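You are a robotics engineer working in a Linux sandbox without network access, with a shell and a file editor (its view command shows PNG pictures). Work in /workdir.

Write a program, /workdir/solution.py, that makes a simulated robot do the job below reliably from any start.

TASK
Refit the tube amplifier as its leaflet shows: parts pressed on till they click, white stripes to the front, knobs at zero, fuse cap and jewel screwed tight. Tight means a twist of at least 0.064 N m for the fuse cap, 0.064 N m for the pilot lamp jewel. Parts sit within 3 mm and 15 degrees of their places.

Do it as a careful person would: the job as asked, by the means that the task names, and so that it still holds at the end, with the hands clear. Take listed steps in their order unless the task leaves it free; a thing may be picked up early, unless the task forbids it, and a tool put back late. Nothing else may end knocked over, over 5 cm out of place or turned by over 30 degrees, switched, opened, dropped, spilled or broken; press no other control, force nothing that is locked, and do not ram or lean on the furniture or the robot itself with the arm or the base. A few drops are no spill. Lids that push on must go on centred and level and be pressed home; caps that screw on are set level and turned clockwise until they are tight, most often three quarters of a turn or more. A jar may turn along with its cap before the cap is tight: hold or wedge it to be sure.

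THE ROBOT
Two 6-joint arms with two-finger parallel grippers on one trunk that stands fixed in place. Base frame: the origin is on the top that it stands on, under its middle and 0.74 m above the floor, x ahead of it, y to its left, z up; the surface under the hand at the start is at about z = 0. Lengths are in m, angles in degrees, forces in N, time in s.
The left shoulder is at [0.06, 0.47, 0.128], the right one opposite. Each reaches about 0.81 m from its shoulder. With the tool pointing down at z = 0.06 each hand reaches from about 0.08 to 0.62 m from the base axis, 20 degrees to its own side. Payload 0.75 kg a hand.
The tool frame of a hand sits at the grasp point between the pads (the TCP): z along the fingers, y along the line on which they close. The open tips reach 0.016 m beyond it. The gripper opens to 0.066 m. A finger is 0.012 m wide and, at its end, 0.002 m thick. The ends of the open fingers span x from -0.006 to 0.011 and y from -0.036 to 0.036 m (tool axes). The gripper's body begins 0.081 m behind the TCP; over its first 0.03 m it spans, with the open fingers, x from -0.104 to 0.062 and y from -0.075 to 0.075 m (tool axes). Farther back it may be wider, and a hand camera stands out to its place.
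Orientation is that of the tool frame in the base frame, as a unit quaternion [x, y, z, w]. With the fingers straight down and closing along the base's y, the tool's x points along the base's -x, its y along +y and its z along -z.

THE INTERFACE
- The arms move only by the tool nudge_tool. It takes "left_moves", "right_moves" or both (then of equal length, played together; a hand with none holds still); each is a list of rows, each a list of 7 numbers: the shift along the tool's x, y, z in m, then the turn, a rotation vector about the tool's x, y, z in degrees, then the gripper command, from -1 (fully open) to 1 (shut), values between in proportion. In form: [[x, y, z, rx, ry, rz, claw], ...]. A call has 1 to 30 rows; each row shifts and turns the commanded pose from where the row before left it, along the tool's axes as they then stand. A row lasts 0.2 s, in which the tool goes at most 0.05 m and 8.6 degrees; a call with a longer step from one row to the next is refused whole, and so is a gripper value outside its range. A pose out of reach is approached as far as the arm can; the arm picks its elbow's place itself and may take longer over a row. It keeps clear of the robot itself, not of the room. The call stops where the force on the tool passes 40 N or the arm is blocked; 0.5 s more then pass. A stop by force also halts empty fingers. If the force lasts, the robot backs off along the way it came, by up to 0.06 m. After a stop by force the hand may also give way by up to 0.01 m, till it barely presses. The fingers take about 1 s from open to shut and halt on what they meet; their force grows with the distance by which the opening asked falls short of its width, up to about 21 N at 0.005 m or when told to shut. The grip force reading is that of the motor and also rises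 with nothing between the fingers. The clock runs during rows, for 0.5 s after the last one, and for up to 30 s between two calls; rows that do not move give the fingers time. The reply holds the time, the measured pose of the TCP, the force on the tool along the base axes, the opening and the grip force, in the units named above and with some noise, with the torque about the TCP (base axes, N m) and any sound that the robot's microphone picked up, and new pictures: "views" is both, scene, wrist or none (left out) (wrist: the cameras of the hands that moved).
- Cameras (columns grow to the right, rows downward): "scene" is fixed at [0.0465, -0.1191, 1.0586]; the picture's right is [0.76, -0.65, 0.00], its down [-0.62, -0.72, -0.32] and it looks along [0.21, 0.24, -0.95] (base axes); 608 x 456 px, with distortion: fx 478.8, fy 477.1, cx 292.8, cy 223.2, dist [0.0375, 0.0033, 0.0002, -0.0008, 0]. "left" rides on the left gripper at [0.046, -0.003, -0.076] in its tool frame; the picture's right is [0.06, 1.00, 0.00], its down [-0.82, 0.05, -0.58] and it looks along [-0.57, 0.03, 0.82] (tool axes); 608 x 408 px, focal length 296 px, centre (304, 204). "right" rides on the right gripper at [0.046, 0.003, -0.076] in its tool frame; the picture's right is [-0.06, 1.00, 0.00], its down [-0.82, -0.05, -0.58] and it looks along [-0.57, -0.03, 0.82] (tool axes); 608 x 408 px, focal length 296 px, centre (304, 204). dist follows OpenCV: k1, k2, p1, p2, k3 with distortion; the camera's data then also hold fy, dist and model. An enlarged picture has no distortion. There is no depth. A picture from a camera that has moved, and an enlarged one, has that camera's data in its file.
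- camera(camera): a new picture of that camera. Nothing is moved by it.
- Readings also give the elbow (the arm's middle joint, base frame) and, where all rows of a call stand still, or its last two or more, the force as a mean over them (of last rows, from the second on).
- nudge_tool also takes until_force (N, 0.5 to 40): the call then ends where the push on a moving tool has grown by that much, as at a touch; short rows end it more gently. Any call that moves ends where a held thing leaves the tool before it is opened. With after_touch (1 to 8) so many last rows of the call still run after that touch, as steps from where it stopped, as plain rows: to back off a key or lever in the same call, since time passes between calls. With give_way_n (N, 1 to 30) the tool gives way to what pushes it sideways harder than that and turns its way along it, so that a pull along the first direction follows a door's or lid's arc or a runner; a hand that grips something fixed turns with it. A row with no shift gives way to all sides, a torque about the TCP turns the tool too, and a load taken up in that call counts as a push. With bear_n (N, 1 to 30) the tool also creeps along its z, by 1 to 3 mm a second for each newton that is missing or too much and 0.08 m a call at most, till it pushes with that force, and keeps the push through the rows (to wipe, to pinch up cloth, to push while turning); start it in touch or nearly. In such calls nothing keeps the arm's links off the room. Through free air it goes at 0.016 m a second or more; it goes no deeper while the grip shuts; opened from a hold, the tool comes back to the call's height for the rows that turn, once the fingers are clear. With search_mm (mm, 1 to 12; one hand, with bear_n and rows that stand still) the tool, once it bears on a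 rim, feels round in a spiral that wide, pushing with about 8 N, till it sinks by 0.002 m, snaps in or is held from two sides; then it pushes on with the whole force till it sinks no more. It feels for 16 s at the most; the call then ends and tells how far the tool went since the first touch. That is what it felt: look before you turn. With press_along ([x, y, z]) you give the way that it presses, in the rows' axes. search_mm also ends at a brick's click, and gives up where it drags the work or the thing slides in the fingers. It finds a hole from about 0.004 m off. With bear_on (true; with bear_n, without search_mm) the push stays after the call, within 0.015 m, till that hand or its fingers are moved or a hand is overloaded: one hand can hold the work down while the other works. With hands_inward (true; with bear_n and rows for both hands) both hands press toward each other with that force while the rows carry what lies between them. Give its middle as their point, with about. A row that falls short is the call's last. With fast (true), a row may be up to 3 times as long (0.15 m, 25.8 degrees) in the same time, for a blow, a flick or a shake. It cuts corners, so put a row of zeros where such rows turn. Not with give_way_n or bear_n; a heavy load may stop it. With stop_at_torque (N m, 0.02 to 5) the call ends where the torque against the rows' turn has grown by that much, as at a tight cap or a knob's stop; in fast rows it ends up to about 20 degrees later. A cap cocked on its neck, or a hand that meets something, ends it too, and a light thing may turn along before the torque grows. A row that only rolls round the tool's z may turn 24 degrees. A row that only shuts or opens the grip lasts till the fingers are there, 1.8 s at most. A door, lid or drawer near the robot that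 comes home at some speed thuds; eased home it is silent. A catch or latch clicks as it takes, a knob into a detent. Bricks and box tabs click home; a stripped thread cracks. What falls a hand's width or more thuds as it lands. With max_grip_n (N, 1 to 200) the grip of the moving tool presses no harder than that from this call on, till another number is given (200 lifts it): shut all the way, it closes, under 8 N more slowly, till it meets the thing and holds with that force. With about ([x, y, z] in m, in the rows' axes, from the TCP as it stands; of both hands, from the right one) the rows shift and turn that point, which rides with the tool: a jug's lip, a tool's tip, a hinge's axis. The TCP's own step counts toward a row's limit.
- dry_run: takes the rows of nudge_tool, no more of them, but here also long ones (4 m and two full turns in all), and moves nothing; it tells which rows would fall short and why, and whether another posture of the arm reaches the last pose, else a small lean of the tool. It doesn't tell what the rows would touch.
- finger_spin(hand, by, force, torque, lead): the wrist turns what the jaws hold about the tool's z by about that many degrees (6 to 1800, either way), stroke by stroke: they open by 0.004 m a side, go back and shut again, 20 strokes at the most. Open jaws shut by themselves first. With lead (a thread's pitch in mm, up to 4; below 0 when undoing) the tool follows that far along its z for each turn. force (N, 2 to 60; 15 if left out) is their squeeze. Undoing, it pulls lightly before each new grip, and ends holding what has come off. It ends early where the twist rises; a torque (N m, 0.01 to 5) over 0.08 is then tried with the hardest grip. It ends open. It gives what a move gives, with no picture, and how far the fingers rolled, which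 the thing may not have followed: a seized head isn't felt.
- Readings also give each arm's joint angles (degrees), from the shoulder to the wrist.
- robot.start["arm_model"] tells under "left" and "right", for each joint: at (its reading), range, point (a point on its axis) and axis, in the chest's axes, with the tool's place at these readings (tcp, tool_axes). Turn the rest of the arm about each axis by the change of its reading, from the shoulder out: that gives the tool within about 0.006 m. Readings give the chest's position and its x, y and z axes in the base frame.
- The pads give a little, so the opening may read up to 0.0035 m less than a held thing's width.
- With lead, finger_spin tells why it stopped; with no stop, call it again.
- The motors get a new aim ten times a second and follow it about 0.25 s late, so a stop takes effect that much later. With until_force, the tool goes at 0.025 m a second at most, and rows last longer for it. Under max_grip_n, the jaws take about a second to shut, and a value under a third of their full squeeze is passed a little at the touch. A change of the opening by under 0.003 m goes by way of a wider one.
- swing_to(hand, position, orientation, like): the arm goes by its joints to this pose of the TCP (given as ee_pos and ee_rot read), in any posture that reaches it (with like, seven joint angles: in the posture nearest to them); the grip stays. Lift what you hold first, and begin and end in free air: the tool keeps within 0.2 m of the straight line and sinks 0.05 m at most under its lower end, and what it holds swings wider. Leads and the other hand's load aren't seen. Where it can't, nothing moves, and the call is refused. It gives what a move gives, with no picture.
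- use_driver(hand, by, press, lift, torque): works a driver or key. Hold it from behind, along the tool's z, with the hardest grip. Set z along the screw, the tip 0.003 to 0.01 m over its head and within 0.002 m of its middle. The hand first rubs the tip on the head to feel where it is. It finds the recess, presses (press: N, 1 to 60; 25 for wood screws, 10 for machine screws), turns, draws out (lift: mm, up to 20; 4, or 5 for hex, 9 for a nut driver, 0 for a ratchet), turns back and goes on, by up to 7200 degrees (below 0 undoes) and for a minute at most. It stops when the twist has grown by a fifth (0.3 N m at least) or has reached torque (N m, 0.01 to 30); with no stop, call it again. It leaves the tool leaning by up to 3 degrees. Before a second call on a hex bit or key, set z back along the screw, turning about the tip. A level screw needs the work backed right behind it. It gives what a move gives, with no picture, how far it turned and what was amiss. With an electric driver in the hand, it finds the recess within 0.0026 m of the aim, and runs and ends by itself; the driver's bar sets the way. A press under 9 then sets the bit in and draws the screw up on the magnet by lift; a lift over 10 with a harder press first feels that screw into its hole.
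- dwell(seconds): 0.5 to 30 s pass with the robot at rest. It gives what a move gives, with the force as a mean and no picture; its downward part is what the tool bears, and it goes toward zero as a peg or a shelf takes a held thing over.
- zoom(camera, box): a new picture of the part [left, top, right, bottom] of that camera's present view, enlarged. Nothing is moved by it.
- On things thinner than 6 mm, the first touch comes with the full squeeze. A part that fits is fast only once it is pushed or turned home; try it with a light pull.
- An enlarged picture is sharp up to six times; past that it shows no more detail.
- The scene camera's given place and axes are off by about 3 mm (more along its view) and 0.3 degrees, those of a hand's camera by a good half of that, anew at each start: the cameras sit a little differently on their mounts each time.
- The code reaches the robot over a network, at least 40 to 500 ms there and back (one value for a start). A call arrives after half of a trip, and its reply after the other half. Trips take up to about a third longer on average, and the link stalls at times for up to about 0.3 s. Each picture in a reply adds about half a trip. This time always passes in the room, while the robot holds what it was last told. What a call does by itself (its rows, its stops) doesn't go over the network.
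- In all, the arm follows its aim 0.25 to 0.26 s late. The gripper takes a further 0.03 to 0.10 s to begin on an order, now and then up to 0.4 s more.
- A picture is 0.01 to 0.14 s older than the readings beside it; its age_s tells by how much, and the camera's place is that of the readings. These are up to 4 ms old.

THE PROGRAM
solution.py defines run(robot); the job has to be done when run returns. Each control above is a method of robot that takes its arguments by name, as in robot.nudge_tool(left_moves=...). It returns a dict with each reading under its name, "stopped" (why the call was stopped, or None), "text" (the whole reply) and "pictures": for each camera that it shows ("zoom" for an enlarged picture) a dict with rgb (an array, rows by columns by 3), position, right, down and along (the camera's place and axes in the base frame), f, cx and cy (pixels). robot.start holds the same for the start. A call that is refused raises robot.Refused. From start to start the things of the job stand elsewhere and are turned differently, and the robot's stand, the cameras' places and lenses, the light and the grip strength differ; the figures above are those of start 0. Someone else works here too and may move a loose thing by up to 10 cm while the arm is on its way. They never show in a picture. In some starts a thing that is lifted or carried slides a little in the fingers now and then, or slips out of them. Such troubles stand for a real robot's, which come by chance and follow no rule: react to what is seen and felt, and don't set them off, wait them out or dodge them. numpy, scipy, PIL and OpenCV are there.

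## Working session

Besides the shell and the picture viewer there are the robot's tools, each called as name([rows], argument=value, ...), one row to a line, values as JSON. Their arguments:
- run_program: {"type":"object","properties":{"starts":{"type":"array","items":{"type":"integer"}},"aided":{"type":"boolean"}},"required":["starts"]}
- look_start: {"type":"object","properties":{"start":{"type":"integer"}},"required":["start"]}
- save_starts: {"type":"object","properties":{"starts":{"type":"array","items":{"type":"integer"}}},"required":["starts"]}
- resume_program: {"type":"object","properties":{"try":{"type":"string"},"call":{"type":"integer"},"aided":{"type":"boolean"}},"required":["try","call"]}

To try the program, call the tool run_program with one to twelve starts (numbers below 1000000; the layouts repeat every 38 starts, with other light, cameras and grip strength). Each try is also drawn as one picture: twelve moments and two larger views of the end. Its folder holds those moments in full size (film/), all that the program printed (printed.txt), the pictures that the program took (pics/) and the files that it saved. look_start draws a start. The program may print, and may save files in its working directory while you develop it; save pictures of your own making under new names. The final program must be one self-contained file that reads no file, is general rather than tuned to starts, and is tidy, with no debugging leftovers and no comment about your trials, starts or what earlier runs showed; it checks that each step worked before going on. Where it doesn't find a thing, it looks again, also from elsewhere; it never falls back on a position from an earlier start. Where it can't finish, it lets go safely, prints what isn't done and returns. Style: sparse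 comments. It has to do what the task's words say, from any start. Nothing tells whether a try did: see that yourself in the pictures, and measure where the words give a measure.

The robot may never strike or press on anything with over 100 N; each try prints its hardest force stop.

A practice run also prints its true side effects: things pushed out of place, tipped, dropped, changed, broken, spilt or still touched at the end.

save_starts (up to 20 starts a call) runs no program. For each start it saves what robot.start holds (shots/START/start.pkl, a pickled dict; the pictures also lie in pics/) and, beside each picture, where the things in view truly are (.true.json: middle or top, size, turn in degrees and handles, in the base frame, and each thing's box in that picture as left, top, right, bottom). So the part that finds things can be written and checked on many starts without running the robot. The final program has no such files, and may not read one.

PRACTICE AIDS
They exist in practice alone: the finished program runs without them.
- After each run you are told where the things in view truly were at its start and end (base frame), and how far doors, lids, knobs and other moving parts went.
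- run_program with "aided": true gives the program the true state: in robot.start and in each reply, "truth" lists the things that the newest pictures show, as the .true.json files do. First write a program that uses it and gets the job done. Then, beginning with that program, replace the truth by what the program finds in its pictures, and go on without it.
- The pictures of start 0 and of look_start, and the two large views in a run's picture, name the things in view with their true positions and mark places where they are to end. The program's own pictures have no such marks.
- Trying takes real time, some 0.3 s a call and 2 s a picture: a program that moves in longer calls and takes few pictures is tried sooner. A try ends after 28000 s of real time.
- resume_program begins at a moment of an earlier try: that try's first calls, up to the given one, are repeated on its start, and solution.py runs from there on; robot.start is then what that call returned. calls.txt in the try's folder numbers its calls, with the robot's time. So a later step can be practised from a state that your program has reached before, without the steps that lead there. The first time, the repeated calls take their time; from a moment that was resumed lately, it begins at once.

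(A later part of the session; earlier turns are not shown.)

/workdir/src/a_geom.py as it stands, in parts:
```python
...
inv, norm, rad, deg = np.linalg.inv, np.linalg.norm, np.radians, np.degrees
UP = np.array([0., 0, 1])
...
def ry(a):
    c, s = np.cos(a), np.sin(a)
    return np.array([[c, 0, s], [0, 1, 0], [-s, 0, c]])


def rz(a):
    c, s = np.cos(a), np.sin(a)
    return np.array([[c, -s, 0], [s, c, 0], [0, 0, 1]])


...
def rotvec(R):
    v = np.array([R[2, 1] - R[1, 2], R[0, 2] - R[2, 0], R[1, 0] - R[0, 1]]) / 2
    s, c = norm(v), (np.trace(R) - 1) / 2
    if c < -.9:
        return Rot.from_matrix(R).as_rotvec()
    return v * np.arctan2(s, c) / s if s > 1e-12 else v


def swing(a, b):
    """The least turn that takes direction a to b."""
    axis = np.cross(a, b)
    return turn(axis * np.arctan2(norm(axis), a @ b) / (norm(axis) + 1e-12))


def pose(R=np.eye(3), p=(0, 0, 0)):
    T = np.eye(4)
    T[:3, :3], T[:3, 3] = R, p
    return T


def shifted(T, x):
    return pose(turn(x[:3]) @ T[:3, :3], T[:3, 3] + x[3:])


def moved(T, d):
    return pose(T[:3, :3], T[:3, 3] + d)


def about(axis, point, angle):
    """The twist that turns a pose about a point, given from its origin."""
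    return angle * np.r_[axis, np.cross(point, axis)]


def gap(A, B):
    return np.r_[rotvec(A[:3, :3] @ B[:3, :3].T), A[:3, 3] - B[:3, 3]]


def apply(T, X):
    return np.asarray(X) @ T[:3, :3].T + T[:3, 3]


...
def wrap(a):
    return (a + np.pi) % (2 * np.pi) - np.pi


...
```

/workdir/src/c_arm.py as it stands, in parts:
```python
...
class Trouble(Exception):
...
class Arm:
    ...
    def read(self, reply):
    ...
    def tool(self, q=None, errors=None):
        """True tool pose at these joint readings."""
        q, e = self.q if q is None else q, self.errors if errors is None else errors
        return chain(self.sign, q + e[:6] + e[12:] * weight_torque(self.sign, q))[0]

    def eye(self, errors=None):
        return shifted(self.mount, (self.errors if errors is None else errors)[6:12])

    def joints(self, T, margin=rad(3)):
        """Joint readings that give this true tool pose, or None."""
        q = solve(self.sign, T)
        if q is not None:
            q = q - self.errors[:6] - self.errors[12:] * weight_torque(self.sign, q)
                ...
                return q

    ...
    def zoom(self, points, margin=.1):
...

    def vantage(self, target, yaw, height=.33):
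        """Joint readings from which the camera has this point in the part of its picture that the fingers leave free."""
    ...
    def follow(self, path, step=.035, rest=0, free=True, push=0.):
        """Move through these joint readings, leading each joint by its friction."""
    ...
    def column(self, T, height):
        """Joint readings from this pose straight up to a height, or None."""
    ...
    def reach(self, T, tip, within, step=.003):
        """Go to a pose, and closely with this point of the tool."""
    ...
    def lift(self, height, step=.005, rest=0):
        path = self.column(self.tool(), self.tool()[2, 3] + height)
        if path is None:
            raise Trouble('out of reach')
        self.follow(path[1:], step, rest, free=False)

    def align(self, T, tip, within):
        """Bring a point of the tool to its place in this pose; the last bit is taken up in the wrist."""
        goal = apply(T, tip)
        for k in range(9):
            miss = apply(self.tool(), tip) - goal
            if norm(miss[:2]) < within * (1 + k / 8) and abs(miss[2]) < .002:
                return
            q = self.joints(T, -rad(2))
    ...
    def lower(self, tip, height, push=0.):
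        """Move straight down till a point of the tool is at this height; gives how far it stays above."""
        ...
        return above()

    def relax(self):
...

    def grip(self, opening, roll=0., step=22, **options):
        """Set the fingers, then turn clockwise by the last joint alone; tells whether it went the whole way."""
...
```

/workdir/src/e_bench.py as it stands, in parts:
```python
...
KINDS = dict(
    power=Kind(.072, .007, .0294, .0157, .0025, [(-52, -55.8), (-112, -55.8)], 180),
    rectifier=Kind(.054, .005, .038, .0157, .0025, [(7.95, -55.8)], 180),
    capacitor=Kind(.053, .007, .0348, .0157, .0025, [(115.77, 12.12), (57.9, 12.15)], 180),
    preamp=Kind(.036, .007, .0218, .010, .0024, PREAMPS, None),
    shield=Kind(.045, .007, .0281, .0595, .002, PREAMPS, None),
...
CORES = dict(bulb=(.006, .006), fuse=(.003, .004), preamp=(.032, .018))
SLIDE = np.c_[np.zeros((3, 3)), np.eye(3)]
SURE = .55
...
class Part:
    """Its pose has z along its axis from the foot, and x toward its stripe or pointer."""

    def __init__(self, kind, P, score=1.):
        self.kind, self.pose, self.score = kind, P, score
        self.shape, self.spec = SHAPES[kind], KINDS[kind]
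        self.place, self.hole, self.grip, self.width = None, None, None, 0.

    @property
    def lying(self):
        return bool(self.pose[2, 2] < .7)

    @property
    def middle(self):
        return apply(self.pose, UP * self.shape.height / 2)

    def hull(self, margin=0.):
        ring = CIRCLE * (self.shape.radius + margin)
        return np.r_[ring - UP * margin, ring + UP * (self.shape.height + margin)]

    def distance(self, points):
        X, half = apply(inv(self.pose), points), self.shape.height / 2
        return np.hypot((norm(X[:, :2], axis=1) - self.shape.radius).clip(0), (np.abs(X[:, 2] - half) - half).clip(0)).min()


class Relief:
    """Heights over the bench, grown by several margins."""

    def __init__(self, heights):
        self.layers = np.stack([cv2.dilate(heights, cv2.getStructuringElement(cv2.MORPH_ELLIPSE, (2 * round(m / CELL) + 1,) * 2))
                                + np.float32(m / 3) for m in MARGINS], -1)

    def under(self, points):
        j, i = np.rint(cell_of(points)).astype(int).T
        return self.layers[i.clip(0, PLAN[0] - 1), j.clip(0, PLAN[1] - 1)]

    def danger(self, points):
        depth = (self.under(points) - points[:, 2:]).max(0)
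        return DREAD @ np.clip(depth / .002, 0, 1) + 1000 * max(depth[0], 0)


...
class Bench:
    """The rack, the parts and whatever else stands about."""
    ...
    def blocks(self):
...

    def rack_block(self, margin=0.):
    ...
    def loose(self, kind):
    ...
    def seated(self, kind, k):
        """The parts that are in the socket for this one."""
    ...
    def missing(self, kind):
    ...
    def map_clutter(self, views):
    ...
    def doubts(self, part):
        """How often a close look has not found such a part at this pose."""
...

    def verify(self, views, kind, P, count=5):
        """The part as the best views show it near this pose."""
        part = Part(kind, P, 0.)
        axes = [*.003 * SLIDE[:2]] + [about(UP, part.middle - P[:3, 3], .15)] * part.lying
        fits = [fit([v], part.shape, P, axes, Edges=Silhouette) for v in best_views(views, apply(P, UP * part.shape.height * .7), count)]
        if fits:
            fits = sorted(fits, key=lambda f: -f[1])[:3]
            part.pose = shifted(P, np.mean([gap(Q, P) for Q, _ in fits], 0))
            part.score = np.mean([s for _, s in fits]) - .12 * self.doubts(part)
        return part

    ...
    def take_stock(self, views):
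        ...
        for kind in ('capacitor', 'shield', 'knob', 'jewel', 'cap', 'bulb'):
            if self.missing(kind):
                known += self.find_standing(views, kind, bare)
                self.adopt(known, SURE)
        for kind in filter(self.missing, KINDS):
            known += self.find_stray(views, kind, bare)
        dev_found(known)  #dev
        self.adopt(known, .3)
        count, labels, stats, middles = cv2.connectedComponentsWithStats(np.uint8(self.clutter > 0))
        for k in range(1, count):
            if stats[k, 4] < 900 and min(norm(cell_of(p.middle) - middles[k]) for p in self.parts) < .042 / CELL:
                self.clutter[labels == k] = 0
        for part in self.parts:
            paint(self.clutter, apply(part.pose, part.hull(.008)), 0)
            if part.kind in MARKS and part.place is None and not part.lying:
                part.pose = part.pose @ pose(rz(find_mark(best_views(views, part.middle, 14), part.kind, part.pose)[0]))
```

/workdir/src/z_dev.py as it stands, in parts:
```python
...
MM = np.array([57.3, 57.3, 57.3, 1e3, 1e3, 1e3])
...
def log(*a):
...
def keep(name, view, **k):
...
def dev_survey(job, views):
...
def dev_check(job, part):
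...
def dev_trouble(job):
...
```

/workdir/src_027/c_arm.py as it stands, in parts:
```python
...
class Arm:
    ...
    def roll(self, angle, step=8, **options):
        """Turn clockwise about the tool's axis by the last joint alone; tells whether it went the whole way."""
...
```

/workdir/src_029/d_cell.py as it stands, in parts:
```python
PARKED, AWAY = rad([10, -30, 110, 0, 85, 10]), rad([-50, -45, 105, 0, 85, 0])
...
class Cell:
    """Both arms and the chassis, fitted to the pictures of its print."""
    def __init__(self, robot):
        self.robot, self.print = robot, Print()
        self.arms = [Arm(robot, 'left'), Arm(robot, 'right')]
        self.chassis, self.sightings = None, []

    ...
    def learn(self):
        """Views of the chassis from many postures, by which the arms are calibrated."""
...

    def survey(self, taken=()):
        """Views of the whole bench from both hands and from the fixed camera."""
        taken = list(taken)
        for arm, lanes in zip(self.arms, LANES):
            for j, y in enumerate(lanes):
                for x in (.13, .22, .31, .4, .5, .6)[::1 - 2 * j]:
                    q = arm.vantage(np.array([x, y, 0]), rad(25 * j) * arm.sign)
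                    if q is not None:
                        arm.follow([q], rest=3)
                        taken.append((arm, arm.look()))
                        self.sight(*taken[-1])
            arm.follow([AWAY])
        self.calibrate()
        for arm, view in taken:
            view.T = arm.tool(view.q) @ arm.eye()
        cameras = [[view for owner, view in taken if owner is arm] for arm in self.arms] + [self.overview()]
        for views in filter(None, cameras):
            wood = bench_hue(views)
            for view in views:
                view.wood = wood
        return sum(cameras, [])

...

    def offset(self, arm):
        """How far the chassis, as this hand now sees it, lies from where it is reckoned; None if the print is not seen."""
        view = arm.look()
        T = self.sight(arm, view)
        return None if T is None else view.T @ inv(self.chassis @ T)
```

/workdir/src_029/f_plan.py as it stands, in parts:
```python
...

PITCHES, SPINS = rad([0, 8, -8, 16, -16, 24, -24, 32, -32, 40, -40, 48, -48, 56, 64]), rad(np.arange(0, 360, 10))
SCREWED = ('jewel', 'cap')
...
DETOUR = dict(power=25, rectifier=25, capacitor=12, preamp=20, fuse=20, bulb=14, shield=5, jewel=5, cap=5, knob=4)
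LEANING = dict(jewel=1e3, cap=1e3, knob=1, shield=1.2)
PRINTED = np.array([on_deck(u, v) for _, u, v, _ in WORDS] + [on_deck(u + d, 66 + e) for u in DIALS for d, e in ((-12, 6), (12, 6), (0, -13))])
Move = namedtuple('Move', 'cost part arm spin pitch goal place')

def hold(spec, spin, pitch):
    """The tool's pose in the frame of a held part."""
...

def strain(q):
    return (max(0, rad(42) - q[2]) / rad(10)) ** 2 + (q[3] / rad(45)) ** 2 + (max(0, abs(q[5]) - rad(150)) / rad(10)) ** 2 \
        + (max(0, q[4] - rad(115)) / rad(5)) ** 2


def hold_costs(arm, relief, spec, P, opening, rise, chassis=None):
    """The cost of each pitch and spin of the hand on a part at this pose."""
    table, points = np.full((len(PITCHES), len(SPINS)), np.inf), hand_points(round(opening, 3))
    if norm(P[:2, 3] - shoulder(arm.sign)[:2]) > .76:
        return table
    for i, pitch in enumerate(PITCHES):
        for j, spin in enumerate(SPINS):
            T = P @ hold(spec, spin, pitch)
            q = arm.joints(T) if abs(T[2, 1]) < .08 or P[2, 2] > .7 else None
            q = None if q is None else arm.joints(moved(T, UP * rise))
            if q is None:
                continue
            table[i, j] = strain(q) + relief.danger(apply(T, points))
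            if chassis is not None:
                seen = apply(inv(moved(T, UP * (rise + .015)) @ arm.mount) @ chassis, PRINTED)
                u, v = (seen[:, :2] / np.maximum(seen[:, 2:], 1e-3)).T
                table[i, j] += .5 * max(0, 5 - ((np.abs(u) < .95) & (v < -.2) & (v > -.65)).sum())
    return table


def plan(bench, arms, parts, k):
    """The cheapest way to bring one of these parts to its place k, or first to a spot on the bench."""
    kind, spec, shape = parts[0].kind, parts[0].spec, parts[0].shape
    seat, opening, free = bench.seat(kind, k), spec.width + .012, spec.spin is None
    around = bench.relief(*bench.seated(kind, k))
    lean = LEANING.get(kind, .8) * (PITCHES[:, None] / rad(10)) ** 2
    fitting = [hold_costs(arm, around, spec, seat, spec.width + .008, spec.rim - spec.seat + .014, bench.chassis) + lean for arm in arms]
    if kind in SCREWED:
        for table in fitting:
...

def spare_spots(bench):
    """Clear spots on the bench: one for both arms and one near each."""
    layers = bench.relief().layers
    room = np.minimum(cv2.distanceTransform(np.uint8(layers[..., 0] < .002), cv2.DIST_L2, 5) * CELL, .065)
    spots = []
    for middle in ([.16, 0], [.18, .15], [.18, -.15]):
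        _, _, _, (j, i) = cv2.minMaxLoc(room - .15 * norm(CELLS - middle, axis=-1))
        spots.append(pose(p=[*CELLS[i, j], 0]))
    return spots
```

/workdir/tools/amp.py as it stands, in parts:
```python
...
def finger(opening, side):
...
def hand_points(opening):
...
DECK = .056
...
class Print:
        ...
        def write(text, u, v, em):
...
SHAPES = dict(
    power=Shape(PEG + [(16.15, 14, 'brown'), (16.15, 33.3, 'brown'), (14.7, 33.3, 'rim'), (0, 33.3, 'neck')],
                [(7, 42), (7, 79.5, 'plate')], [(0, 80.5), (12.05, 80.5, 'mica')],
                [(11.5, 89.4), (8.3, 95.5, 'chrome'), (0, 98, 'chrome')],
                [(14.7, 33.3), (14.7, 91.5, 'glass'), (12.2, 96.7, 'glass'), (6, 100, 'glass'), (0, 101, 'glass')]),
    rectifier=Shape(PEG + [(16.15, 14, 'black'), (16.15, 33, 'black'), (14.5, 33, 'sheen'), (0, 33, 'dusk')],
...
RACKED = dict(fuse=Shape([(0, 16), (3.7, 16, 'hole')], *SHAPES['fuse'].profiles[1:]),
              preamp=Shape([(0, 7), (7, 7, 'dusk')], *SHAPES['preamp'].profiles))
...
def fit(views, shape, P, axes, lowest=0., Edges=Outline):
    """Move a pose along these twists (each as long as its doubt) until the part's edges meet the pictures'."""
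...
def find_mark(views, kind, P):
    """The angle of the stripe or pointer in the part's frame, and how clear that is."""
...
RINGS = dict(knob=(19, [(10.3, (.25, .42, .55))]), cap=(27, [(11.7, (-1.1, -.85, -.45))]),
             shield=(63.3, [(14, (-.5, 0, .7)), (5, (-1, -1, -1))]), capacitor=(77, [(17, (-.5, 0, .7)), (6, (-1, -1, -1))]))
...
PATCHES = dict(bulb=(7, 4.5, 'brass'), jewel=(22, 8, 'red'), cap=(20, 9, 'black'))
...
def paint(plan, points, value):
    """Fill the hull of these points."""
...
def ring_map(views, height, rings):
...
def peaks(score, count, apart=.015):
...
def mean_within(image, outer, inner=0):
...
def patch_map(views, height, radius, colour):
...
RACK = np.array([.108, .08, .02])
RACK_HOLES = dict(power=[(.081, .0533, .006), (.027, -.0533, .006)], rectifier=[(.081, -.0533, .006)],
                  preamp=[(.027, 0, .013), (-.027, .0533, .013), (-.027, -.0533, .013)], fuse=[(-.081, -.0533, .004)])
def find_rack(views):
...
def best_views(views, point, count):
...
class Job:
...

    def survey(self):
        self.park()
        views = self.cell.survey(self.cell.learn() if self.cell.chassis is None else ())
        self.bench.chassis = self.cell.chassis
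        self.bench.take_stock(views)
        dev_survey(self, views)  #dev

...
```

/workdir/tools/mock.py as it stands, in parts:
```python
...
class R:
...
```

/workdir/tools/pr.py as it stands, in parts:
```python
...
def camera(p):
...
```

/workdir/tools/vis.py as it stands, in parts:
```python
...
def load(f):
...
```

```bash
cd /workdir; python - <<'E'
def sub(f,a,b,n=1):
    s=open(f).read(); assert s.count(a)>=1,(f,a); open(f,'w').write(s.replace(a,b) if n==0 else s.replace(a,b,n))
e='src/e_bench.py'
s=open(e).read();i=s.index("    def verify(self");j=s.index("        count, labels, stats")
s=s[:i]+'''    def verify(self, views, part, bonus=0., count=5):
        """The part as the best views show it near its pose."""
        views, P = best_views(views, apply(part.pose, UP * part.shape.height * .7), count), part.pose
        fits = sorted((fit([v], part.shape, P, part.freedom(.003, 0), Edges=Silhouette) for v in views), key=lambda f: -f[1])[:3]
        if not fits:
            return Part(part.kind, P, 0.)
        score = np.mean([s for _, s in fits]) + bonus - .12 * self.doubts(part) - .06 * part.lying
        return Part(part.kind, shifted(P, np.mean([gap(Q, P) for Q, _ in fits], 0)), score)

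    def unclaimed(self, kind):
        free = paint(np.where(self.clutter > SHAPES[kind].height + .04, .6, 1).astype(np.float32), self.blocks()[0], 0)
        for part in self.parts:
            paint(free, apply(part.pose, part.hull(.002)), 0)
        return free

    def find_standing(self, views, kind, bare):
        free = self.unclaimed(kind)
        if kind != 'capacitor':
            free *= paint(np.clip(1.6 * mean_within(bare, .03, .02), 0, 1), self.rack_block(), 0)
        if kind in RINGS:
            free *= ring_map(views, *RINGS[kind])
        if kind in PATCHES:
            free *= patch_map(views, *PATCHES[kind]).clip(0)
        for strength, spot in peaks(free, self.missing(kind) + 2):
            racked = (np.abs(apply(inv(self.rack), [*spot, 0])) < RACK).all()
            part = self.verify(views, Part(kind, pose(p=[*spot, .006 * racked])), .3 * strength - .15)
            part.hole = tuple(spot) if racked else None
            yield part

    def find_stray(self, views, kind, bare):
        """Try the part, standing and lying, on each unexplained patch of its size."""
        shape, thing = SHAPES[kind], ~bare * paint(self.unclaimed(kind), self.rack_block(.002), 0)
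        half = np.hypot(CORES[kind][1] if kind in CORES else shape.height / 2, .7 * shape.radius)
        fill = mean_within(thing, .8 * shape.radius) + mean_within(thing, half) - 2 * mean_within(thing > 0, half + .014, half + .006)
        for strength, spot in peaks(fill / 1.6, self.missing(kind) + 5, .03):
            best = max((self.verify(views, part, count=2) for part in postures(kind, spot)), key=lambda p: p.score)
            yield self.verify(views, best, .3 * strength - .15)

    def wanted(self, part):
        return self.missing(part.kind) and all(p.distance(part.middle[None]) > .002 for p in self.parts)

    def adopt(self, found, least):
        for part in sorted(found, key=lambda p: -p.score):
            if part.score > least and self.wanted(part):
                self.parts.append(part)

    def scrutinize(self, found, closeup):
        """Settle these doubtful finds by an enlarged picture of each."""
        looked = []
        for part in sorted(found, key=lambda p: -p.score)[:8]:
            if self.wanted(part) and all(norm(part.core - p.core) > .015 for p in looked):
                guesses = [part] if part.hole else postures(part.kind, part.core[:2])
                view = closeup(np.concatenate([apply(p.pose, p.hull(.008)) for p in guesses]))
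                for guess in guesses:
                    guess.pose, guess.score = fit([view], guess.shape.plain, guess.pose, guess.freedom(.005, .001)) if view else (guess.pose, 0)
                looked.append(max(guesses, key=lambda p: p.score))
                dev_scrutiny(part, looked[-1], view)  #dev
                self.adopt(looked, .46)
        self.adopt(looked, .36)

    def take_stock(self, views, closeup):
        for view in views:
            view.blocks = self.blocks()
        self.rack = find_rack(views)
        bare = self.map_clutter(views)
        known = [self.verify(views, p, .05) for p in self.parts if p.place is None and p.hole is None]
        self.parts = [p for p in self.parts if p.place is not None]
        for kind, holes in RACK_HOLES.items():
            for hole in holes:
                part = Part(kind, self.rack @ pose(p=hole))
                part.hole = hole
                if hole not in self.emptied and self.doubts(part) < 2:
                    self.parts.append(part)
        self.adopt(known, SURE)
        for kind in filter(self.missing, ('capacitor', 'shield', 'knob', 'jewel', 'cap', 'bulb')):
            known += self.find_standing(views, kind, bare)
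            self.adopt(known, SURE + .2 * (kind == 'bulb'))
        for kind in filter(self.missing, KINDS):
            self.scrutinize([p for p in known if p.kind == kind and p.score > .3], closeup)
            if self.missing(kind):
                self.scrutinize(list(self.find_stray(views, kind, bare)), closeup)
'''+s[j:]
s=s.replace('''    def hull(self''','''    @property
    def core(self):
        return apply(self.pose, UP * CORES[self.kind][0]) if self.kind in CORES else self.middle

    def freedom(self, across, up):
        """The twists by which its pose may be off."""
        return [*SLIDE[:2] * across] + [SLIDE[2] * up] * (up > 0) + [about(UP, self.core - self.pose[:3, 3], .15)] * self.lying

    def hull(self''')
s=s.replace('''class Relief:''','''def postures(kind, spot):
    """The part standing on this spot, and lying there in every direction."""
    standing = Part(kind, pose(p=[*spot, 0]))
    foot = pose(p=-UP * standing.core[2])
    return [standing] + [Part(kind, pose(rz(a) @ ry(np.pi / 2), [*spot, standing.shape.radius]) @ foot) for a in rad(np.arange(0, 360, 20))]


class Relief:''')
open(e,'w').write(s)
sub('src/d_cell.py','''    def survey(self, taken=()):
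        """Views of the whole bench from both hands and from the fixed camera."""
        taken = list(taken)
''','''    def survey(self):
        """Views of the whole bench from both hands and from the fixed camera, from other places each time."""
        taken, odd = self.learn() if self.chassis is None else [], self.surveys % 2
        self.surveys += 1
''')
sub('src/d_cell.py',"arm.vantage(np.array([x, y, 0]), rad(25 * j) * arm.sign)","arm.vantage(np.array([x + .03 * odd, y, 0]), rad(25 * (j ^ odd)) * arm.sign)")
sub('src/d_cell.py',"self.chassis, self.sightings = None, []","self.chassis, self.sightings, self.surveys = None, [], 0")
sub('src/d_cell.py','''    def offset(self, arm):''','''    def closeup(self, points):
        """An enlarged picture of these points from high above, or None."""
        middle = points.mean(0)
        arm = self.arms[int(middle[1] < 0)]
        q = arm.vantage(middle, 0)
        if q is not None:
            arm.follow([q], rest=4)
            view = arm.zoom(points)
            arm.follow([AWAY])
            return view

    def offset(self, arm):''')
f='src/f_plan.py'
s=open(f).read()
s=s.replace("Move = namedtuple('Move', 'cost part arm spin pitch goal place')","Move = namedtuple('Move', 'cost part arm hold opening goal place')")
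s=s.replace('''def strain(q):''','''def above_bench(T):
    return moved(T, UP * max(0, .001 - apply(T, finger(0, 1)[:24])[:, 2].min()))


def strain(q):''')
s=s.replace("T = P @ hold(spec, spin, pitch)","T = above_bench(P @ hold(spec, spin, pitch))")
s=s.replace("abs(T[2, 1]) < .08","abs(T[2, 1]) < .1")
i=s.index("def plan(");j=s.index("def spare_spots")
s=s[:i]+'''def moves(bench, arms, parts, k, spec, room, whim):
    """The ways to bring one of these parts to its place k, or first to a spot on the bench."""
    kind, shape = parts[0].kind, parts[0].shape
    seat, opening, free = bench.seat(kind, k), spec.width + room, spec.spin is None
    around = bench.relief(*bench.seated(kind, k))
    dislike = LEANING.get(kind, .8) * (PITCHES[:, None] / rad(10)) ** 2 + (kind == 'knob') * (np.arange(len(SPINS)) % 3 > 0)
    fitting = [hold_costs(arm, around, spec, seat, spec.width + .008, spec.rim - spec.seat + .014, bench.chassis) + dislike
               + whim * np.random.random((len(PITCHES), 1)) + whim * np.random.random(len(SPINS)) for arm in arms]
    if kind in SCREWED:
        for table in fitting:
            ways = [np.cumprod([np.roll(table[0], way * j) < table[0].min() + 4 for j in range(1, 6)], 0).sum(0) for way in (1, -1)]
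            table[0] += 16 / (1 + ways[0] + ways[1])

    def join(a, b, free):
        """The cheapest hold for both tables: cost, pitch and the spin in each."""
        if free:
            i = (a.min(1) + b.min(1)).argmin()
            return a[i].min() + b[i].min(), PITCHES[i], SPINS[a[i].argmin()], SPINS[b[i].argmin()]
        i, j = np.unravel_index((a + b).argmin(), a.shape)
        return (a + b)[i, j], PITCHES[i], SPINS[j], SPINS[j]

    found, stops, slant = [], None, .1 * (PITCHES[:, None] / rad(10)) ** 2
    for part in parts:
        relief = bench.relief(part)
        rise = .02 + (RACK[2] - part.pose[2, 3] if part.hole else 0) + max(shape.height - spec.hold, 0)
        taking = [hold_costs(arm, relief, spec, part.pose, opening, rise) + slant for arm in arms]
        for arm, a, b in zip(arms, taking, fitting):
            cost, pitch, spin, other = join(a, b, free)
            if free or not part.lying:
                found.append(Move(cost, part, arm, hold(spec, spin, pitch), opening, seat @ pose(rz(other - spin)), k))
        if found and min(m.cost for m in found) < DETOUR[kind] + min(table.min() for table in fitting):
            continue
        if stops is None:
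            stops = []
            for P in spare_spots(bench):
                tables = [hold_costs(arm, around, spec, P, opening, .03 + shape.height - spec.hold) + slant for arm in arms]
                onward = [min(join(np.roll(a, -j, 1), b, free)[0] for a, b in zip(tables, fitting)) for j in range(len(SPINS))]
                stops.append((P, tables, onward))
        for P, tables, onward in stops:
            for arm, a, b in zip(arms, taking, tables):
                for j, later in enumerate(onward):
                    cost, pitch, spin, _ = join(a, np.roll(b, -j, 1), False)
                    cost += DETOUR[kind] + (min(onward) if part.lying else later)
                    found.append(Move(cost, part, arm, hold(spec, spin, pitch), opening, P @ pose(rz(SPINS[j])), None))
    return found


def plan(bench, arms, parts, k, whim=0.):
    """The cheapest move; a part in a tight spot is pinched with the very tips."""
    spec, cheapest = parts[0].spec, lambda found: min(found, key=lambda m: m.cost)
    best = cheapest(moves(bench, arms, parts, k, spec, .012, whim))
    if best.cost > 50:
        pinch = spec._replace(hold=PINCHES.get(parts[0].kind, spec.hold), depth=.011)
        pinched = cheapest(moves(bench, arms, parts, k, pinch, .006, whim))
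        best = pinched if pinched.cost + 15 < best.cost else best
    if best.cost > 200:
        raise Trouble('no hand can get at it')
    return best


'''+s[j:]
s=s.replace("LEANING = dict(","PINCHES = dict(shield=.054, capacitor=.066)\nLEANING = dict(")
s=s.replace("rad(np.arange(0, 360, 10))","rad(np.arange(0, 360, 10))")
open(f,'w').write(s)
E
cat > src/g_job.py <<'E'


# ---------------------------------------------------------------- the job

# Parts that go over another one: that part, and the height at which they meet their own socket.
COVERS = dict(shield=('preamp', .0167), jewel=('bulb', .010), cap=('fuse', .019))
SILENT = ('fuse', 'jewel', 'cap')
AROUND = np.stack(np.mgrid[-16:17, -16:17], -1) * .00025


class Stuck(Trouble):
    """A part does not go into its place."""


class Job:
    def __init__(self, robot):
        self.cell, self.bench = Cell(robot), Bench()
        self.arm, self.load, self.socket = None, None, None
        self.unheard = 0

    def survey(self):
        self.park()
        views = self.cell.survey()
        self.bench.chassis = self.cell.chassis
        dev_views(self, views)  #dev
        self.bench.take_stock(views, self.cell.closeup)
        dev_survey(self)  #dev

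    def park(self, successor=None):
        if self.arm not in (None, successor):
            self.travel(self.arm.tool(PARKED))
        self.arm = successor

    def travel(self, T):
        """Go up, across at the lowest clear height, and down to this pose."""
        arm, here, relief = self.arm, self.arm.tool(), self.bench.relief()
        points, routes = hand_points(round(arm.width, 3)), []
        if self.load is not None:
            points = np.r_[points, apply(self.load.grip, self.load.hull())]
        for z in np.arange(min(here[2, 3], T[2, 3]), .38, .02):
            up, down = (arm.column(P, max(z, P[2, 3])) for P in (here, T))
            if up is None or down is None:
                continue
            for fold in (0, .25, .5):
                via = (up[-1] + down[-1]) / 2 + fold * np.array([0, -1, 1, 0, 0, 0])
                n = int(np.abs((up[-1] - down[-1]) * [3, 3, 2, 1, 1, .6]).max() / .2 + 5 * fold) + 2
                across = np.r_[np.linspace(up[-1], via, n), np.linspace(via, down[-1], n)]
                risk = max(relief.danger(apply(arm.tool(q), points) - .012 * UP) for q in across)
                routes.append((risk + z + .1 * fold, up[1:] + up[-1:] * 2 + [via, down[-1]], down[::-1]))
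                if risk == 0:
                    break
            if min(route[0] for route in routes) < z + .02:
                break
        if not routes:
            raise Trouble('out of reach')
        cost, over, down = min(routes, key=lambda route: route[0])
        for path in (over, down[:1], down[:1]):
            arm.follow(path, rest=2)
            miss = norm((arm.tool() - arm.tool(down[0]))[:3, 3])
            log('travel cost %.2f miss %.0f' % (cost, miss * 1000)) if cost > .5 or miss > .012 else 0  #dev
            if miss < .006:
                break
        if norm(down[0] - down[-1]) > .001:
            arm.follow(down[1:], .025, 2)

    def closeup(self, part, P):
        return self.arm.zoom(apply(P, part.hull(.005)), .3)

    @staticmethod
    def over(part, H):
        """The pose at H in a part's frame, raised till the fingers are clear of it."""
        T = part.pose @ H
        return moved(T, UP * (apply(part.pose, part.hull())[:, 2].max() + .018 - apply(T, finger(0, 1))[:, 2].min()))

    def examine(self, part, H):
        """Look at a part from just over it, with the hand at H in its frame, and correct its pose."""
        kind, shape, lowest = part.kind, part.shape, 0
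        if part.hole:
            shape, lowest = RACKED.get(kind, shape), RACK[2] - part.pose[2, 3] - .001
        if part.lying:
            H = pose(part.pose[:3, :3].T @ swing(part.pose[:3, :3] @ H[:3, 2], -UP) @ part.pose[:3, :3] @ H[:3, :3], UP * part.shape.height / 2)
        for _ in range(3):
            self.travel(self.over(part, H))
            view = self.closeup(part, part.pose)
            P, score = fit([view], shape.plain, part.pose, part.freedom(.005, .005 if part.pose[2, 3] > DECK - .005 else .0012), lowest)
            if kind in ('knob', 'capacitor') and not part.lying:
                angle, clear = find_mark([view], kind, P)
                P = P @ pose(rz(angle * (clear > .15)))
                if shape.lines:
                    P, score = fit([view], shape, P, [*SLIDE * .0012, about(UP, UP, .03)])
            log('examine', kind, gap(P, part.pose)[2:] * MM[2:], 'score %.2f' % score)  #dev
            keep('ex_' + kind, view, P=P, P0=part.pose, kind=kind)  #dev
            if score < .33:
                break
            shift, part.pose = norm((P - part.pose)[:2, 3]), P
            if shift < .007:
                return
        self.bench.mistaken.append(part)
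        raise Trouble(f'the {kind} is not where it was seen')

    def take(self, move):
        """Pick up the part of this move; tells whether the move still holds."""
        self.park(move.arm)
        arm, part, before = move.arm, move.part, move.part.pose
        arm.grip(move.opening, max_grip_n=200)
        self.examine(part, move.hold)
        change = gap(part.pose, before)
        if norm(change[3:5]) > .008 or norm(change[:3]) > rad(12):
            return False
        if part.lying:
            self.travel(self.over(part, move.hold))
        arm.reach(moved(self.over(part, move.hold), -UP * .008), np.zeros(3), .0022, .008)
        self.grasp(part, move.hold, move.opening)
        if part.hole:
            self.bench.emptied.append(part.hole)
        arm.lift(.02 if part.hole or part.pose[2, 3] > DECK - .005 else .008)
        part.hole = None
        return True

    def grasp(self, part, H, opening):
        arm, spec = self.arm, part.spec
        arm.grip(opening) if abs(arm.width - opening) > .003 else None
        arm.reach(above_bench(part.pose @ H), np.zeros(3), .001, .008)
        arm.grip(0, max_grip_n=200)
        log('grip', part.kind, 'w %.1f' % (arm.width * 1000), gap(arm.tool(), part.pose @ H) * MM)  #dev
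        if not max(spec.width - .007, .003) < arm.width < spec.width + .002:
            arm.grip(opening)
            raise Trouble(f'the {part.kind} was missed')
        G = inv(arm.tool()) @ part.pose
        part.grip, part.width, part.place = moved(G, [0, -apply(G, UP * spec.hold)[1], 0]), arm.width, None
        self.load = part

    def holding(self):
        return self.load is not None and self.arm.width > .6 * self.load.width

    def held_view(self):
        view = self.closeup(self.load, self.arm.tool() @ self.load.grip)
        view.T, view.open[:] = self.arm.eye(), 1
        return view

    def refit(self, views):
        """Correct the held part's pose in the hand; it may have slid."""
        part, G = self.load, self.load.grip
        if not self.holding():
            raise Trouble(f'the {part.kind} has slipped out')
        axis, middle, fits = G[:3, 2], G[:3, 2] * part.spec.hold, []
        for slide, tilt in ((.0012, .03), (.005, .12)):
            axes = [*SLIDE * [[slide], [.0007], [slide]], about([0, 1, 0], middle, tilt), about([1, 0, 0], middle, .0005 / part.shape.height)]
            fits.append(fit(views, part.shape, G, axes + [about(axis, axis, .04)] * bool(part.shape.lines)))
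        G, score = fits[fits[1][1] > fits[0][1] + .05]
        if part.kind == 'capacitor' and self.socket is not None:
            angle, clear = find_mark(views, part.kind, G)
            G = G @ pose(rz(angle * (clear > .4)))
        log('refit', gap(G, part.grip) * MM, 'wide %.2f score %.2f' % (fits[1][1], score))  #dev
        for v in views[-1:]: keep('held_' + part.kind, v, P=G, P0=part.grip, kind=part.kind)  #dev
        if score > .28:
            part.grip = G

    def foot(self):
        return apply(self.arm.tool(), self.load.grip[:3, 3])

    def release(self, P, place=None, room=.009):
        arm, part = self.arm, self.load
        arm.relax()
        log('rest', gap(arm.tool() @ part.grip, self.socket) * MM) if place is not None else 0  #dev
        arm.grip(part.spec.width + room, max_grip_n=200)
        part.pose, part.place, part.grip, self.load, self.socket = P, place, None, None, None

    def set_down(self, P):
        """Stand the held part on the bench."""
        arm, part = self.arm, self.load
        self.travel(moved(P @ inv(part.grip), UP * .03))
        self.refit([self.held_view()])
        self.hover(P, .005, .001)
        short = arm.lower(part.grip[:3, 3], -.0035)
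        log('set down short %.1f' % (short * 1000))  #dev
        self.release(pose(P[:3, :3], [*self.foot()[:2], 0]), room=.012)

    def set_aside(self):
        """Stand the held part on whichever clear spot suits the hand."""
        relief, H, points, options = self.bench.relief(), inv(self.load.grip), hand_points(.05), []
        for P in (spot @ pose(rz(spin)) for spot in spare_spots(self.bench) for spin in SPINS):
            q = self.arm.joints(P @ H)
            if q is not None and self.arm.joints(moved(P @ H, UP * .05)) is not None:
                options.append((strain(q) + relief.danger(apply(P @ H, points)), P))
        if not options:
            raise Trouble('there is nowhere to put it')
        self.set_down(min(options, key=lambda option: option[0])[1])

    def seen(self, seat):
        """How far a seated pose, as this hand now sees it, lies from where it is reckoned: in a list of one or none."""
        offset = self.cell.offset(self.arm)
        log('pnp', None if offset is None else (apply(offset, seat[:3, 3]) - seat[:3, 3]) * 1000)  #dev
        return [] if offset is None else [gap(offset @ seat, seat)]

    def present(self, seat):
        """Hold the part just over its socket; gives its seated pose as this hand sees it."""
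        arm, part = self.arm, self.load
        views, offsets = [], []
        for above in part.spec.rim - part.spec.seat + np.array([.04, .014]):
            T = moved(seat @ inv(part.grip), UP * above)
            if views:
                arm.rise(T, .012, 2)
            else:
                self.travel(T)
            offsets += self.seen(seat)
            views.append(self.held_view())
            self.socket = seat
            self.refit(views)
        self.socket = shifted(seat, np.mean(offsets, 0)) if offsets else seat
        return self.socket

    def hover(self, S, above, within=.0004):
        """Bring the held part in line with a pose, so far over it."""
        part = self.load
        self.arm.reach(moved(S @ inv(part.grip), UP * above), part.grip[:3, 3], within)
        log('hover', gap(self.arm.tool() @ part.grip, moved(S, UP * above)) * MM)  #dev

    def plunges(self, S, rim, depth, count=14):
        """Try the likeliest spots round the socket in turn; yields how far the foot has sunk under the rim."""
        arm, part, lip = self.arm, self.load, rim - self.load.spec.seat
        square = (AROUND ** 2).sum(-1)
        odds = np.exp(-square / .0008 ** 2) + .06 * np.exp(-square / .0024 ** 2)
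        for n in range(count):
            spot = AROUND.reshape(-1, 2)[cv2.GaussianBlur(odds, (0, 0), 3).argmax()]
            spin = (0, 1, -1)[n % 3] * rad(7) * (n > 5 and part.kind in ('power', 'rectifier'))
            self.hover(moved(S @ pose(rz(spin)), [*spot, 0]), lip + .0028)
            arm.lower(part.grip[:3, 3], S[2, 3] + lip - depth)
            reached = self.foot() - S[:3, 3]
            log('plunge %d aim' % n, spot * 1000, 'at', reached[:2] * 1000, 'depth %.1f' % ((lip - reached[2]) * 1000))  #dev
            yield lip - reached[2]
            odds *= 1 - .85 * np.exp(-(norm(AROUND - reached[:2], axis=-1) / .0011) ** 4)
            arm.relax()
            arm.lift(S[2, 3] + lip + .009 - self.foot()[2], .004, 2)
            self.refit([self.held_view()])
        raise Stuck(f'the {part.kind} does not go in')

    def loosened(self):
        """How many of the fitted parts have not clicked home, or have popped out again."""
        sounds = sum((arm.sounds for arm in self.cell.arms), [])
        fitted = sum(p.place is not None and p.kind not in SILENT for p in self.bench.parts)
        return fitted - sounds.count('snap') + sounds.count('pop') - self.unheard

    def press(self, tip, height, since, forces=(5, 10, 15, 20, 24)):
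        """Press down to this height, harder and harder, till there is a click after the first so many sounds."""
        for force in (0, *forces):
            if 'snap' in self.arm.sounds[since:]:
                break
            self.arm.lower(tip, np.inf if force else height - .001, force)
            above = apply(self.arm.tool(), tip)[2] - height
            log('press %d' % force, '%.1f' % (above * 1000), self.arm.sounds[since:])  #dev
            if above > .006 and force >= 10:
                break
        return 'snap' in self.arm.sounds[since:]

    def tap(self, part, S, R, since):
        """Press a part home with the fingertips; gives how far it stays above its seat if there is no click."""
        arm, top = self.arm, apply(S, UP * part.shape.height)
        tip = np.array([.0025 + .006 * np.clip(-20 * R[2, 0], -1, 1), 0, .016])
        arm.lift(top[2] + .022 - apply(arm.tool(), tip)[2], .008)
        arm.grip(.018 if part.kind == 'shield' else .002)
        arm.reach(pose(R, top + .02 * UP - R @ tip), tip, .001)
        short = arm.lower(tip, top[2] + .007)
        log('tap short %.1f' % (short * 1000))  #dev
        clicked = short < .004 and self.press(tip, top[2], since, (5, 10, 15))
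        rest = max(apply(arm.tool(), tip)[2] - top[2], 0)
        arm.relax()
        arm.lift(.01)
        return None if clicked else rest

    def mend(self):
        """Press home again what has been knocked loose, trying first what was nearest to the hand."""
        if self.loosened() > 0 and self.arm is not None and self.arm.knock is not None:
            points = apply(self.arm.knock, np.r_[hand_points(.03), UP * np.arange(0, .07, .01)[:, None]])
            fitted = [p for p in self.bench.parts if p.place is not None and p.kind not in SILENT]
            bare = [p for p in fitted if p is max(self.bench.seated(p.kind, p.place), key=lambda other: other.middle[2])]
            for part in sorted(bare, key=lambda p: p.distance(points))[:3]:
                if self.loosened() > 0:
                    arm, T = pressing(self.bench, self.cell.arms, part)
                    log('NOTE mend', part.kind, part.place, '%.1f' % (part.distance(points) * 1000))  #dev
                    self.park(arm)
                    self.travel(moved(T, UP * .03))
                    self.tap(part, shifted(part.pose, sum(self.seen(part.pose), np.zeros(6))), T[:3, :3], len(arm.sounds))
        if self.loosened() > 0:
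            print('not done: a part that came loose has not clicked home again')
            self.unheard += self.loosened()

    def plug(self, seat, k):
        arm, S, part = self.arm, self.present(seat), self.load
        for depth in self.plunges(S, part.spec.rim, .0055):
            if (depth > .0022 or self.loosened() < 0) and self.press(part.grip[:3, 3], S[2, 3], len(arm.sounds) - (self.loosened() < 0)):
                H = inv(part.grip)
                self.release(seat, k)
                return self.check_pointer(part, H) if part.kind == 'knob' else None

    def check_pointer(self, part, H):
        self.arm.rise(self.over(part, H), .02, 2)
        view = self.closeup(part, part.pose)
        P, score = fit([view], part.shape.plain, part.pose, part.freedom(.001, .002))
        angle, clear = find_mark([view], 'knob', P)
        if score > .33 and clear > .15 and abs(wrap(angle)) > rad(11):
            part.pose, part.place = P @ pose(rz(angle)), None
            log('NOTE pointer off by %.0f' % deg(wrap(angle)))  #dev

    def drop_in(self, seat, k):
        """Start the fuse in its bore and let it slide home."""
        arm, S, part = self.arm, self.present(seat), self.load
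        for depth in self.plunges(S, part.spec.rim, .005, 24):
            if depth > .002 and arm.lower(part.grip[:3, 3], self.foot()[2] - .006) < .004:
                short = arm.lower(part.grip[:3, 3], S[2, 3] + .005)
                log('fuse short %.1f' % (short * 1000))  #dev
                if short < .005:
                    return self.release(seat, k)

    def slide_over(self, seat):
        """Lower the held part over the one in its socket, to just short of its own."""
        spec, neck = self.load.spec, COVERS[self.load.kind][1]
        S = self.present(seat)
        for height in np.linspace(spec.rim, neck, round((spec.rim - neck) / .011), False):
            self.hover(S, height + .003 - spec.seat, .0007)
        return S, neck

    def all_fast(self):
        if self.loosened() > 0:
            raise Trouble('a part has come loose')

    def sleeve(self, seat, k):
        """Let the shield slide onto its skirt, then press it home."""
        arm, part = self.arm, self.load
        S, neck = self.slide_over(seat)
        for _ in range(5):
            self.hover(S, neck + .003 - part.spec.seat)
            self.all_fast()
            H, since = inv(part.grip), len(arm.sounds)
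            self.release(seat, k)
            rest = self.tap(part, S, arm.tool()[:3, :3], since)
            if rest is None:
                return
            part.pose, part.place = moved(S, UP * rest), None
            self.grasp(part, H, part.spec.width + .009)
            self.socket = S
            arm.lift(neck + .008 - part.spec.seat - rest, .004, 2)
            self.refit([self.held_view()])
        raise Stuck('the shield does not go on')

    def roll_range(self, seat):
        """Middle and half width of the rolls at which the open hand stays clear of the fitted parts."""
        part, angles = self.load, rad(np.arange(-60, 61, 1.5))
        others = [p for p in self.bench.parts if p.place is not None and p.spec.places != part.spec.places]
        poses = [seat @ pose(rz(a)) @ inv(part.grip) for a in angles]
        room = np.array([min([.01] + [p.distance(apply(T, hand_points(.03))) for p in others]) * (self.arm.joints(T) is not None) for T in poses])
        runs, _ = label(room > min(.0065, room.max() - .0035))
        run = angles[runs == np.bincount(runs, (runs > 0) * (1.2 - np.abs(angles))).argmax()]
        return run.mean(), np.clip(np.ptp(run) / 2, rad(6), rad(40))

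    def wind(self, middle, half, most):
        """Turn a cap stroke by stroke about this pose of the hand, till it is tight; gives how far it went."""
        arm, spec, way = self.arm, self.load.spec, np.sign(most)
        axis, turned, stroke, firm = np.array([.002, 0, spec.depth]), 0, half, way < 0
        while turned < abs(most):
            if turned or firm:
                T = moved(middle, -UP * np.clip(turned * .0002 * way, 0, .004)) @ pose(rz(-way * half))
                arm.grip(spec.width + .007, rotvec(arm.tool()[:3, :3].T @ T[:3, :3])[2])
                if norm((apply(arm.tool(), axis) - apply(T, axis)) * [1.3, 1.3, 1]) > .002:
                    arm.align(T, axis, .001)
                stroke = 2 * half
            before = arm.q[5]
            if firm and way > 0:
                whole = arm.grip(0, min(stroke, rad(25)), 1.5, max_grip_n=200, stop_at_torque=.1)
                log('tighten %.1f' % deg(abs(arm.q[5] - before)), whole, 'after %.0f' % deg(turned), arm.reply[arm.side + '_torque'][2])  #dev
                if not whole:
                    break
            else:
                whole = arm.grip(0, way * stroke, 12, **(dict(max_grip_n=200) if firm else dict(max_grip_n=10, stop_at_torque=.08)))
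            turned, firm = turned + abs(arm.q[5] - before) + 1e-3, not whole
            log('stroke %.0f' % deg(turned), whole, gap(arm.tool(), middle)[3:] * 1000, 'w %.1f' % (arm.width * 1000), arm.reply[arm.side + '_torque'][2], 't%.0f' % arm.reply['t'])  #dev
            if not whole:
                arm.relax()
        return turned

    def screw(self, seat, k):
        arm, part, spec = self.arm, self.load, self.load.spec
        spin, half = self.roll_range(seat)
        log('roll range %.0f %.0f' % (deg(spin), deg(half)))  #dev
        S, neck = self.slide_over(seat @ pose(rz(spin)))
        depths, failures = [], 0
        for depth in self.plunges(S, neck, .008):
            depths.append(depth)
            self.all_fast()
            if depth > (.0012 if part.kind == 'jewel' else .0022) or len(depths) > 3 and depth > max(depths) - .0006:
                T = arm.tool()
                middle = pose(swing(T[:3, 2], -UP) @ T[:3, :3], [*S[:2, 3], T[2, 3]]) @ pose(p=[-.002, 0, 0])
                turned = self.wind(middle, half, rad(1700))
                if rad(800) < turned < rad(1700):
                    return self.release(seat, k)
                log('NOTE not tight after %.0f' % deg(turned))  #dev
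                if turned < rad(1700):
                    self.wind(middle, half, -turned - rad(120))
                part.pose = moved(S, UP * (neck - .003 - spec.seat))
                self.grasp(part, inv(part.pose) @ middle, spec.width + .007)
                failures += 1
                if failures == 3:
                    raise Stuck(f'the {part.kind} does not take its thread')

    def clear_hand(self):
        """After trouble, leave the hand empty; tells whether every part's place is still known."""
        arm, part, socket = self.arm, self.load, self.socket
        if arm is not None:
            arm.relax()
        if part is None:
            return False
        above = np.inf if socket is None else self.foot()[2] - DECK - part.spec.rim
        self.socket = None
        if self.holding():
            if above < .01:
                arm.lift(.012 - above, .004)
            self.set_aside()
            return self.loosened() > 0
        part.grip = self.load = None
        if above < .012:
            neck = COVERS[part.kind][1] if part.kind in COVERS else part.spec.rim
            part.pose = moved(socket, UP * (neck - part.spec.seat) / 2)
            return True
        self.bench.parts.remove(part)
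        return False

    def fit_part(self, kind, k):
        """Bring a part to its place k; gives the last trouble if that fails."""
        mount = dict(fuse=self.drop_in, shield=self.sleeve, jewel=self.screw, cap=self.screw).get(kind, self.plug)
        troubles, upset = [], False
        for _ in range(20):
            try:
                if upset and not self.clear_hand() and len(troubles) < TRIES:
                    self.survey()
                upset = False
                self.mend()
                if any(p.kind == kind for p in self.bench.seated(kind, k)):
                    return None
                if len(troubles) >= TRIES:
                    break
                if not self.bench.loose(kind):
                    raise Trouble(f'no {kind} is seen')
                move = plan(self.bench, self.cell.arms, self.bench.loose(kind), k, 2 * max(len(troubles) - 1, 0))
                lying = move.part.lying
                log('=====', kind, k, move.arm.side, 'cost %.1f pitch %.0f' % (move.cost, dev_pitch(move.hold)), move.part.pose[:3, 3], 'stage' if move.place is None else '', 'lying' * lying, 't %.0f' % max(a.reply['t'] for a in self.cell.arms))  #dev
                if not self.take(move):
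                    continue
                if move.place is not None:
                    mount(move.goal, k)
                    dev_check(self, move.part)  #dev
                    continue
                self.set_down(move.goal)
                if lying and kind in ('power', 'rectifier'):
                    self.survey()
            except Trouble as trouble:
                log('TROUBLE', trouble)  #dev
                dev_trouble(self)  #dev
                troubles.append(trouble)
                upset = True
        return troubles[-1] if troubles else Trouble('it does not stay as it should')


TRIES = 4


def run(robot):
    job = Job(robot)
    job.survey()
    for kind, spec in KINDS.items():
        for k in range(len(spec.places)):
            if not dev_wanted(job, kind, k): continue  #dev
            try:  #dev
                trouble = f'the {COVERS[kind][0]} is not in' if kind in COVERS and not job.bench.seated(kind, k) else job.fit_part(kind, k)
                if trouble:
                    print(f'not done: {kind} {k + 1}: {trouble}')
            except Exception:  #dev
                import traceback; log(traceback.format_exc()); print('crash', kind, k); return  #dev
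    dev_end(job)  #dev
    job.park()
E
python - <<'E'
def sub(f,a,b,n=1):
    s=open(f).read(); assert s.count(a)>=1,(f,a); open(f,'w').write(s.replace(a,b) if n==0 else s.replace(a,b,n))
sub('src/c_arm.py','''        path = self.column(self.tool(), self.tool()[2, 3] + height)
        if path is None:
            raise Trouble('out of reach')
        self.follow(path[1:], step, rest, free=False)
''','''        path = self.column(self.tool(), self.tool()[2, 3] + height)
        if path is None:
            raise Trouble('out of reach')
        self.follow(path[1:], step, rest, free=False)

    def rise(self, T, step, rest):
        """Go up or down to a pose near by."""
        path = self.column(T, T[2, 3])
        if path is None:
            raise Trouble('out of reach')
        self.follow(path[:1], step, rest)
''')
sub('src/f_plan.py','def spare_spots(bench):','''def pressing(bench, arms, part):
    """The arm and the pose in which to press on top of a fitted part."""
    spec, relief = part.spec._replace(hold=part.shape.height, depth=.016), bench.relief(*bench.seated(part.kind, part.place))
    tables = np.array([hold_costs(arm, relief, spec, part.pose, .018, .03, bench.chassis) + (PITCHES[:, None] / rad(10)) ** 2 for arm in arms])
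    n, i, j = np.unravel_index(tables.argmin(), tables.shape)
    return arms[n], part.pose @ hold(spec, SPINS[j], PITCHES[i])


def spare_spots(bench):''')
E
cat tools/mock.py
```

```text
import sys,types; sys.path.insert(0,'/workdir/tools'); sys.path.insert(0,'/workdir/tmp')
import os,pickle,numpy as np,amp
from t2 import *
s=int(sys.argv[1]);b,A=bench_of(s);rng=np.random.default_rng(s);start=pickle.load(open('shots/%d/start.pkl'%(s%38),'rb'));os.chdir('tmp')
class R:
    Refused=Exception
    def __init__(r): r.start=start;r.t=0;r.calls=0;r.S={a.side:[a.aim.copy(),a.q.copy(),.066] for a in A};r.turn=0;r.pics=0
    def nudge_tool(r,left_moves=None,right_moves=None,**o):
        side='left' if left_moves else 'right';rows=left_moves or right_moves;S=r.S[side];a=job.cell.arms[side=='right'];r.calls+=1;r.t+=.8+.2*len(rows);stop=None;text=''
        assert len(rows)<=30
        for w in rows:
            assert norm(w[:3])<=.05 and (norm(w[3:6])<=8.6 or norm(w[3:5])<1e-6 and abs(w[5])<=24),w
            S[0]=S[0]@pose(turn(rad(w[3:6])),w[:3]);c=a.nearest(S[0],S[1]-a.droop(S[1]));c=c+a.droop(c+a.droop(c));S[1]=np.clip(S[1],c-a.slack(c),c+a.slack(c))
            if 'stop_at_torque' in o:
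                r.turn+=w[5]
                if r.turn>1000:
                    stop='the torque grew';S[0]=chain(a.sign,S[1])[0]
                    if o['stop_at_torque']>.09: r.turn=0
                    break
        want=(1-rows[-1][6])*.033
        if abs(want-S[2])>.003 and not(want==0 and job.load): r.t+=.8
        S[2]=want or CUR[0].spec.width-.0015
        z=apply(a.tool(S[1]),job.load.grip[:3,3])[2]-DECK-job.load.spec.seat if job.load else apply(a.tool(S[1]),[0,0,.016])[2]-DECK-.0653
        if z<.0005: text='heard: snap'
        T,e=chain(a.sign,S[1])[:2]
        return {'t':r.t,'text':text,'stopped':stop,side+'_width':S[2],side+'_wrist_force':[0,0,0],side+'_torque':[0,0,0],side+'_joint angles':np.insert(deg(S[1]),2,0),side+'_ee_rot':Rot.from_matrix(T[:3,:3]).as_quat(),side+'_ee_pos':T[:3,3],side+'_elbow':e}
r=R();CUR=[None];J=amp.Job
def init(self,robot,old=J.__init__):
    global job;old(self,robot);job=self
J.__init__=init
def sv(self):
    self.park();self.bench=b;self.cell.chassis=b.chassis
    for x,y in zip(self.cell.arms,A): x.errors=y.errors;x.follow([AWAY])
def cu(self,part,P): CUR[0]=part;r.pics+=1;return types.SimpleNamespace(open=np.ones(2))
J.survey=sv;J.closeup=cu;amp.Cell.offset=lambda *a:None;amp.keep=lambda *a,**k:0;amp.dev_trouble=lambda j:0
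amp.fit=lambda v,sh,P,ax,*a,**k:(shifted(P,rng.normal(size=len(ax))*.15@np.array(ax)),.7);amp.find_mark=lambda *a:(0.,1.)
amp.run(r);print('sim %.0f calls %d pics %d cpu %.0f'%(r.t,r.calls,r.pics,time.process_time()))
```

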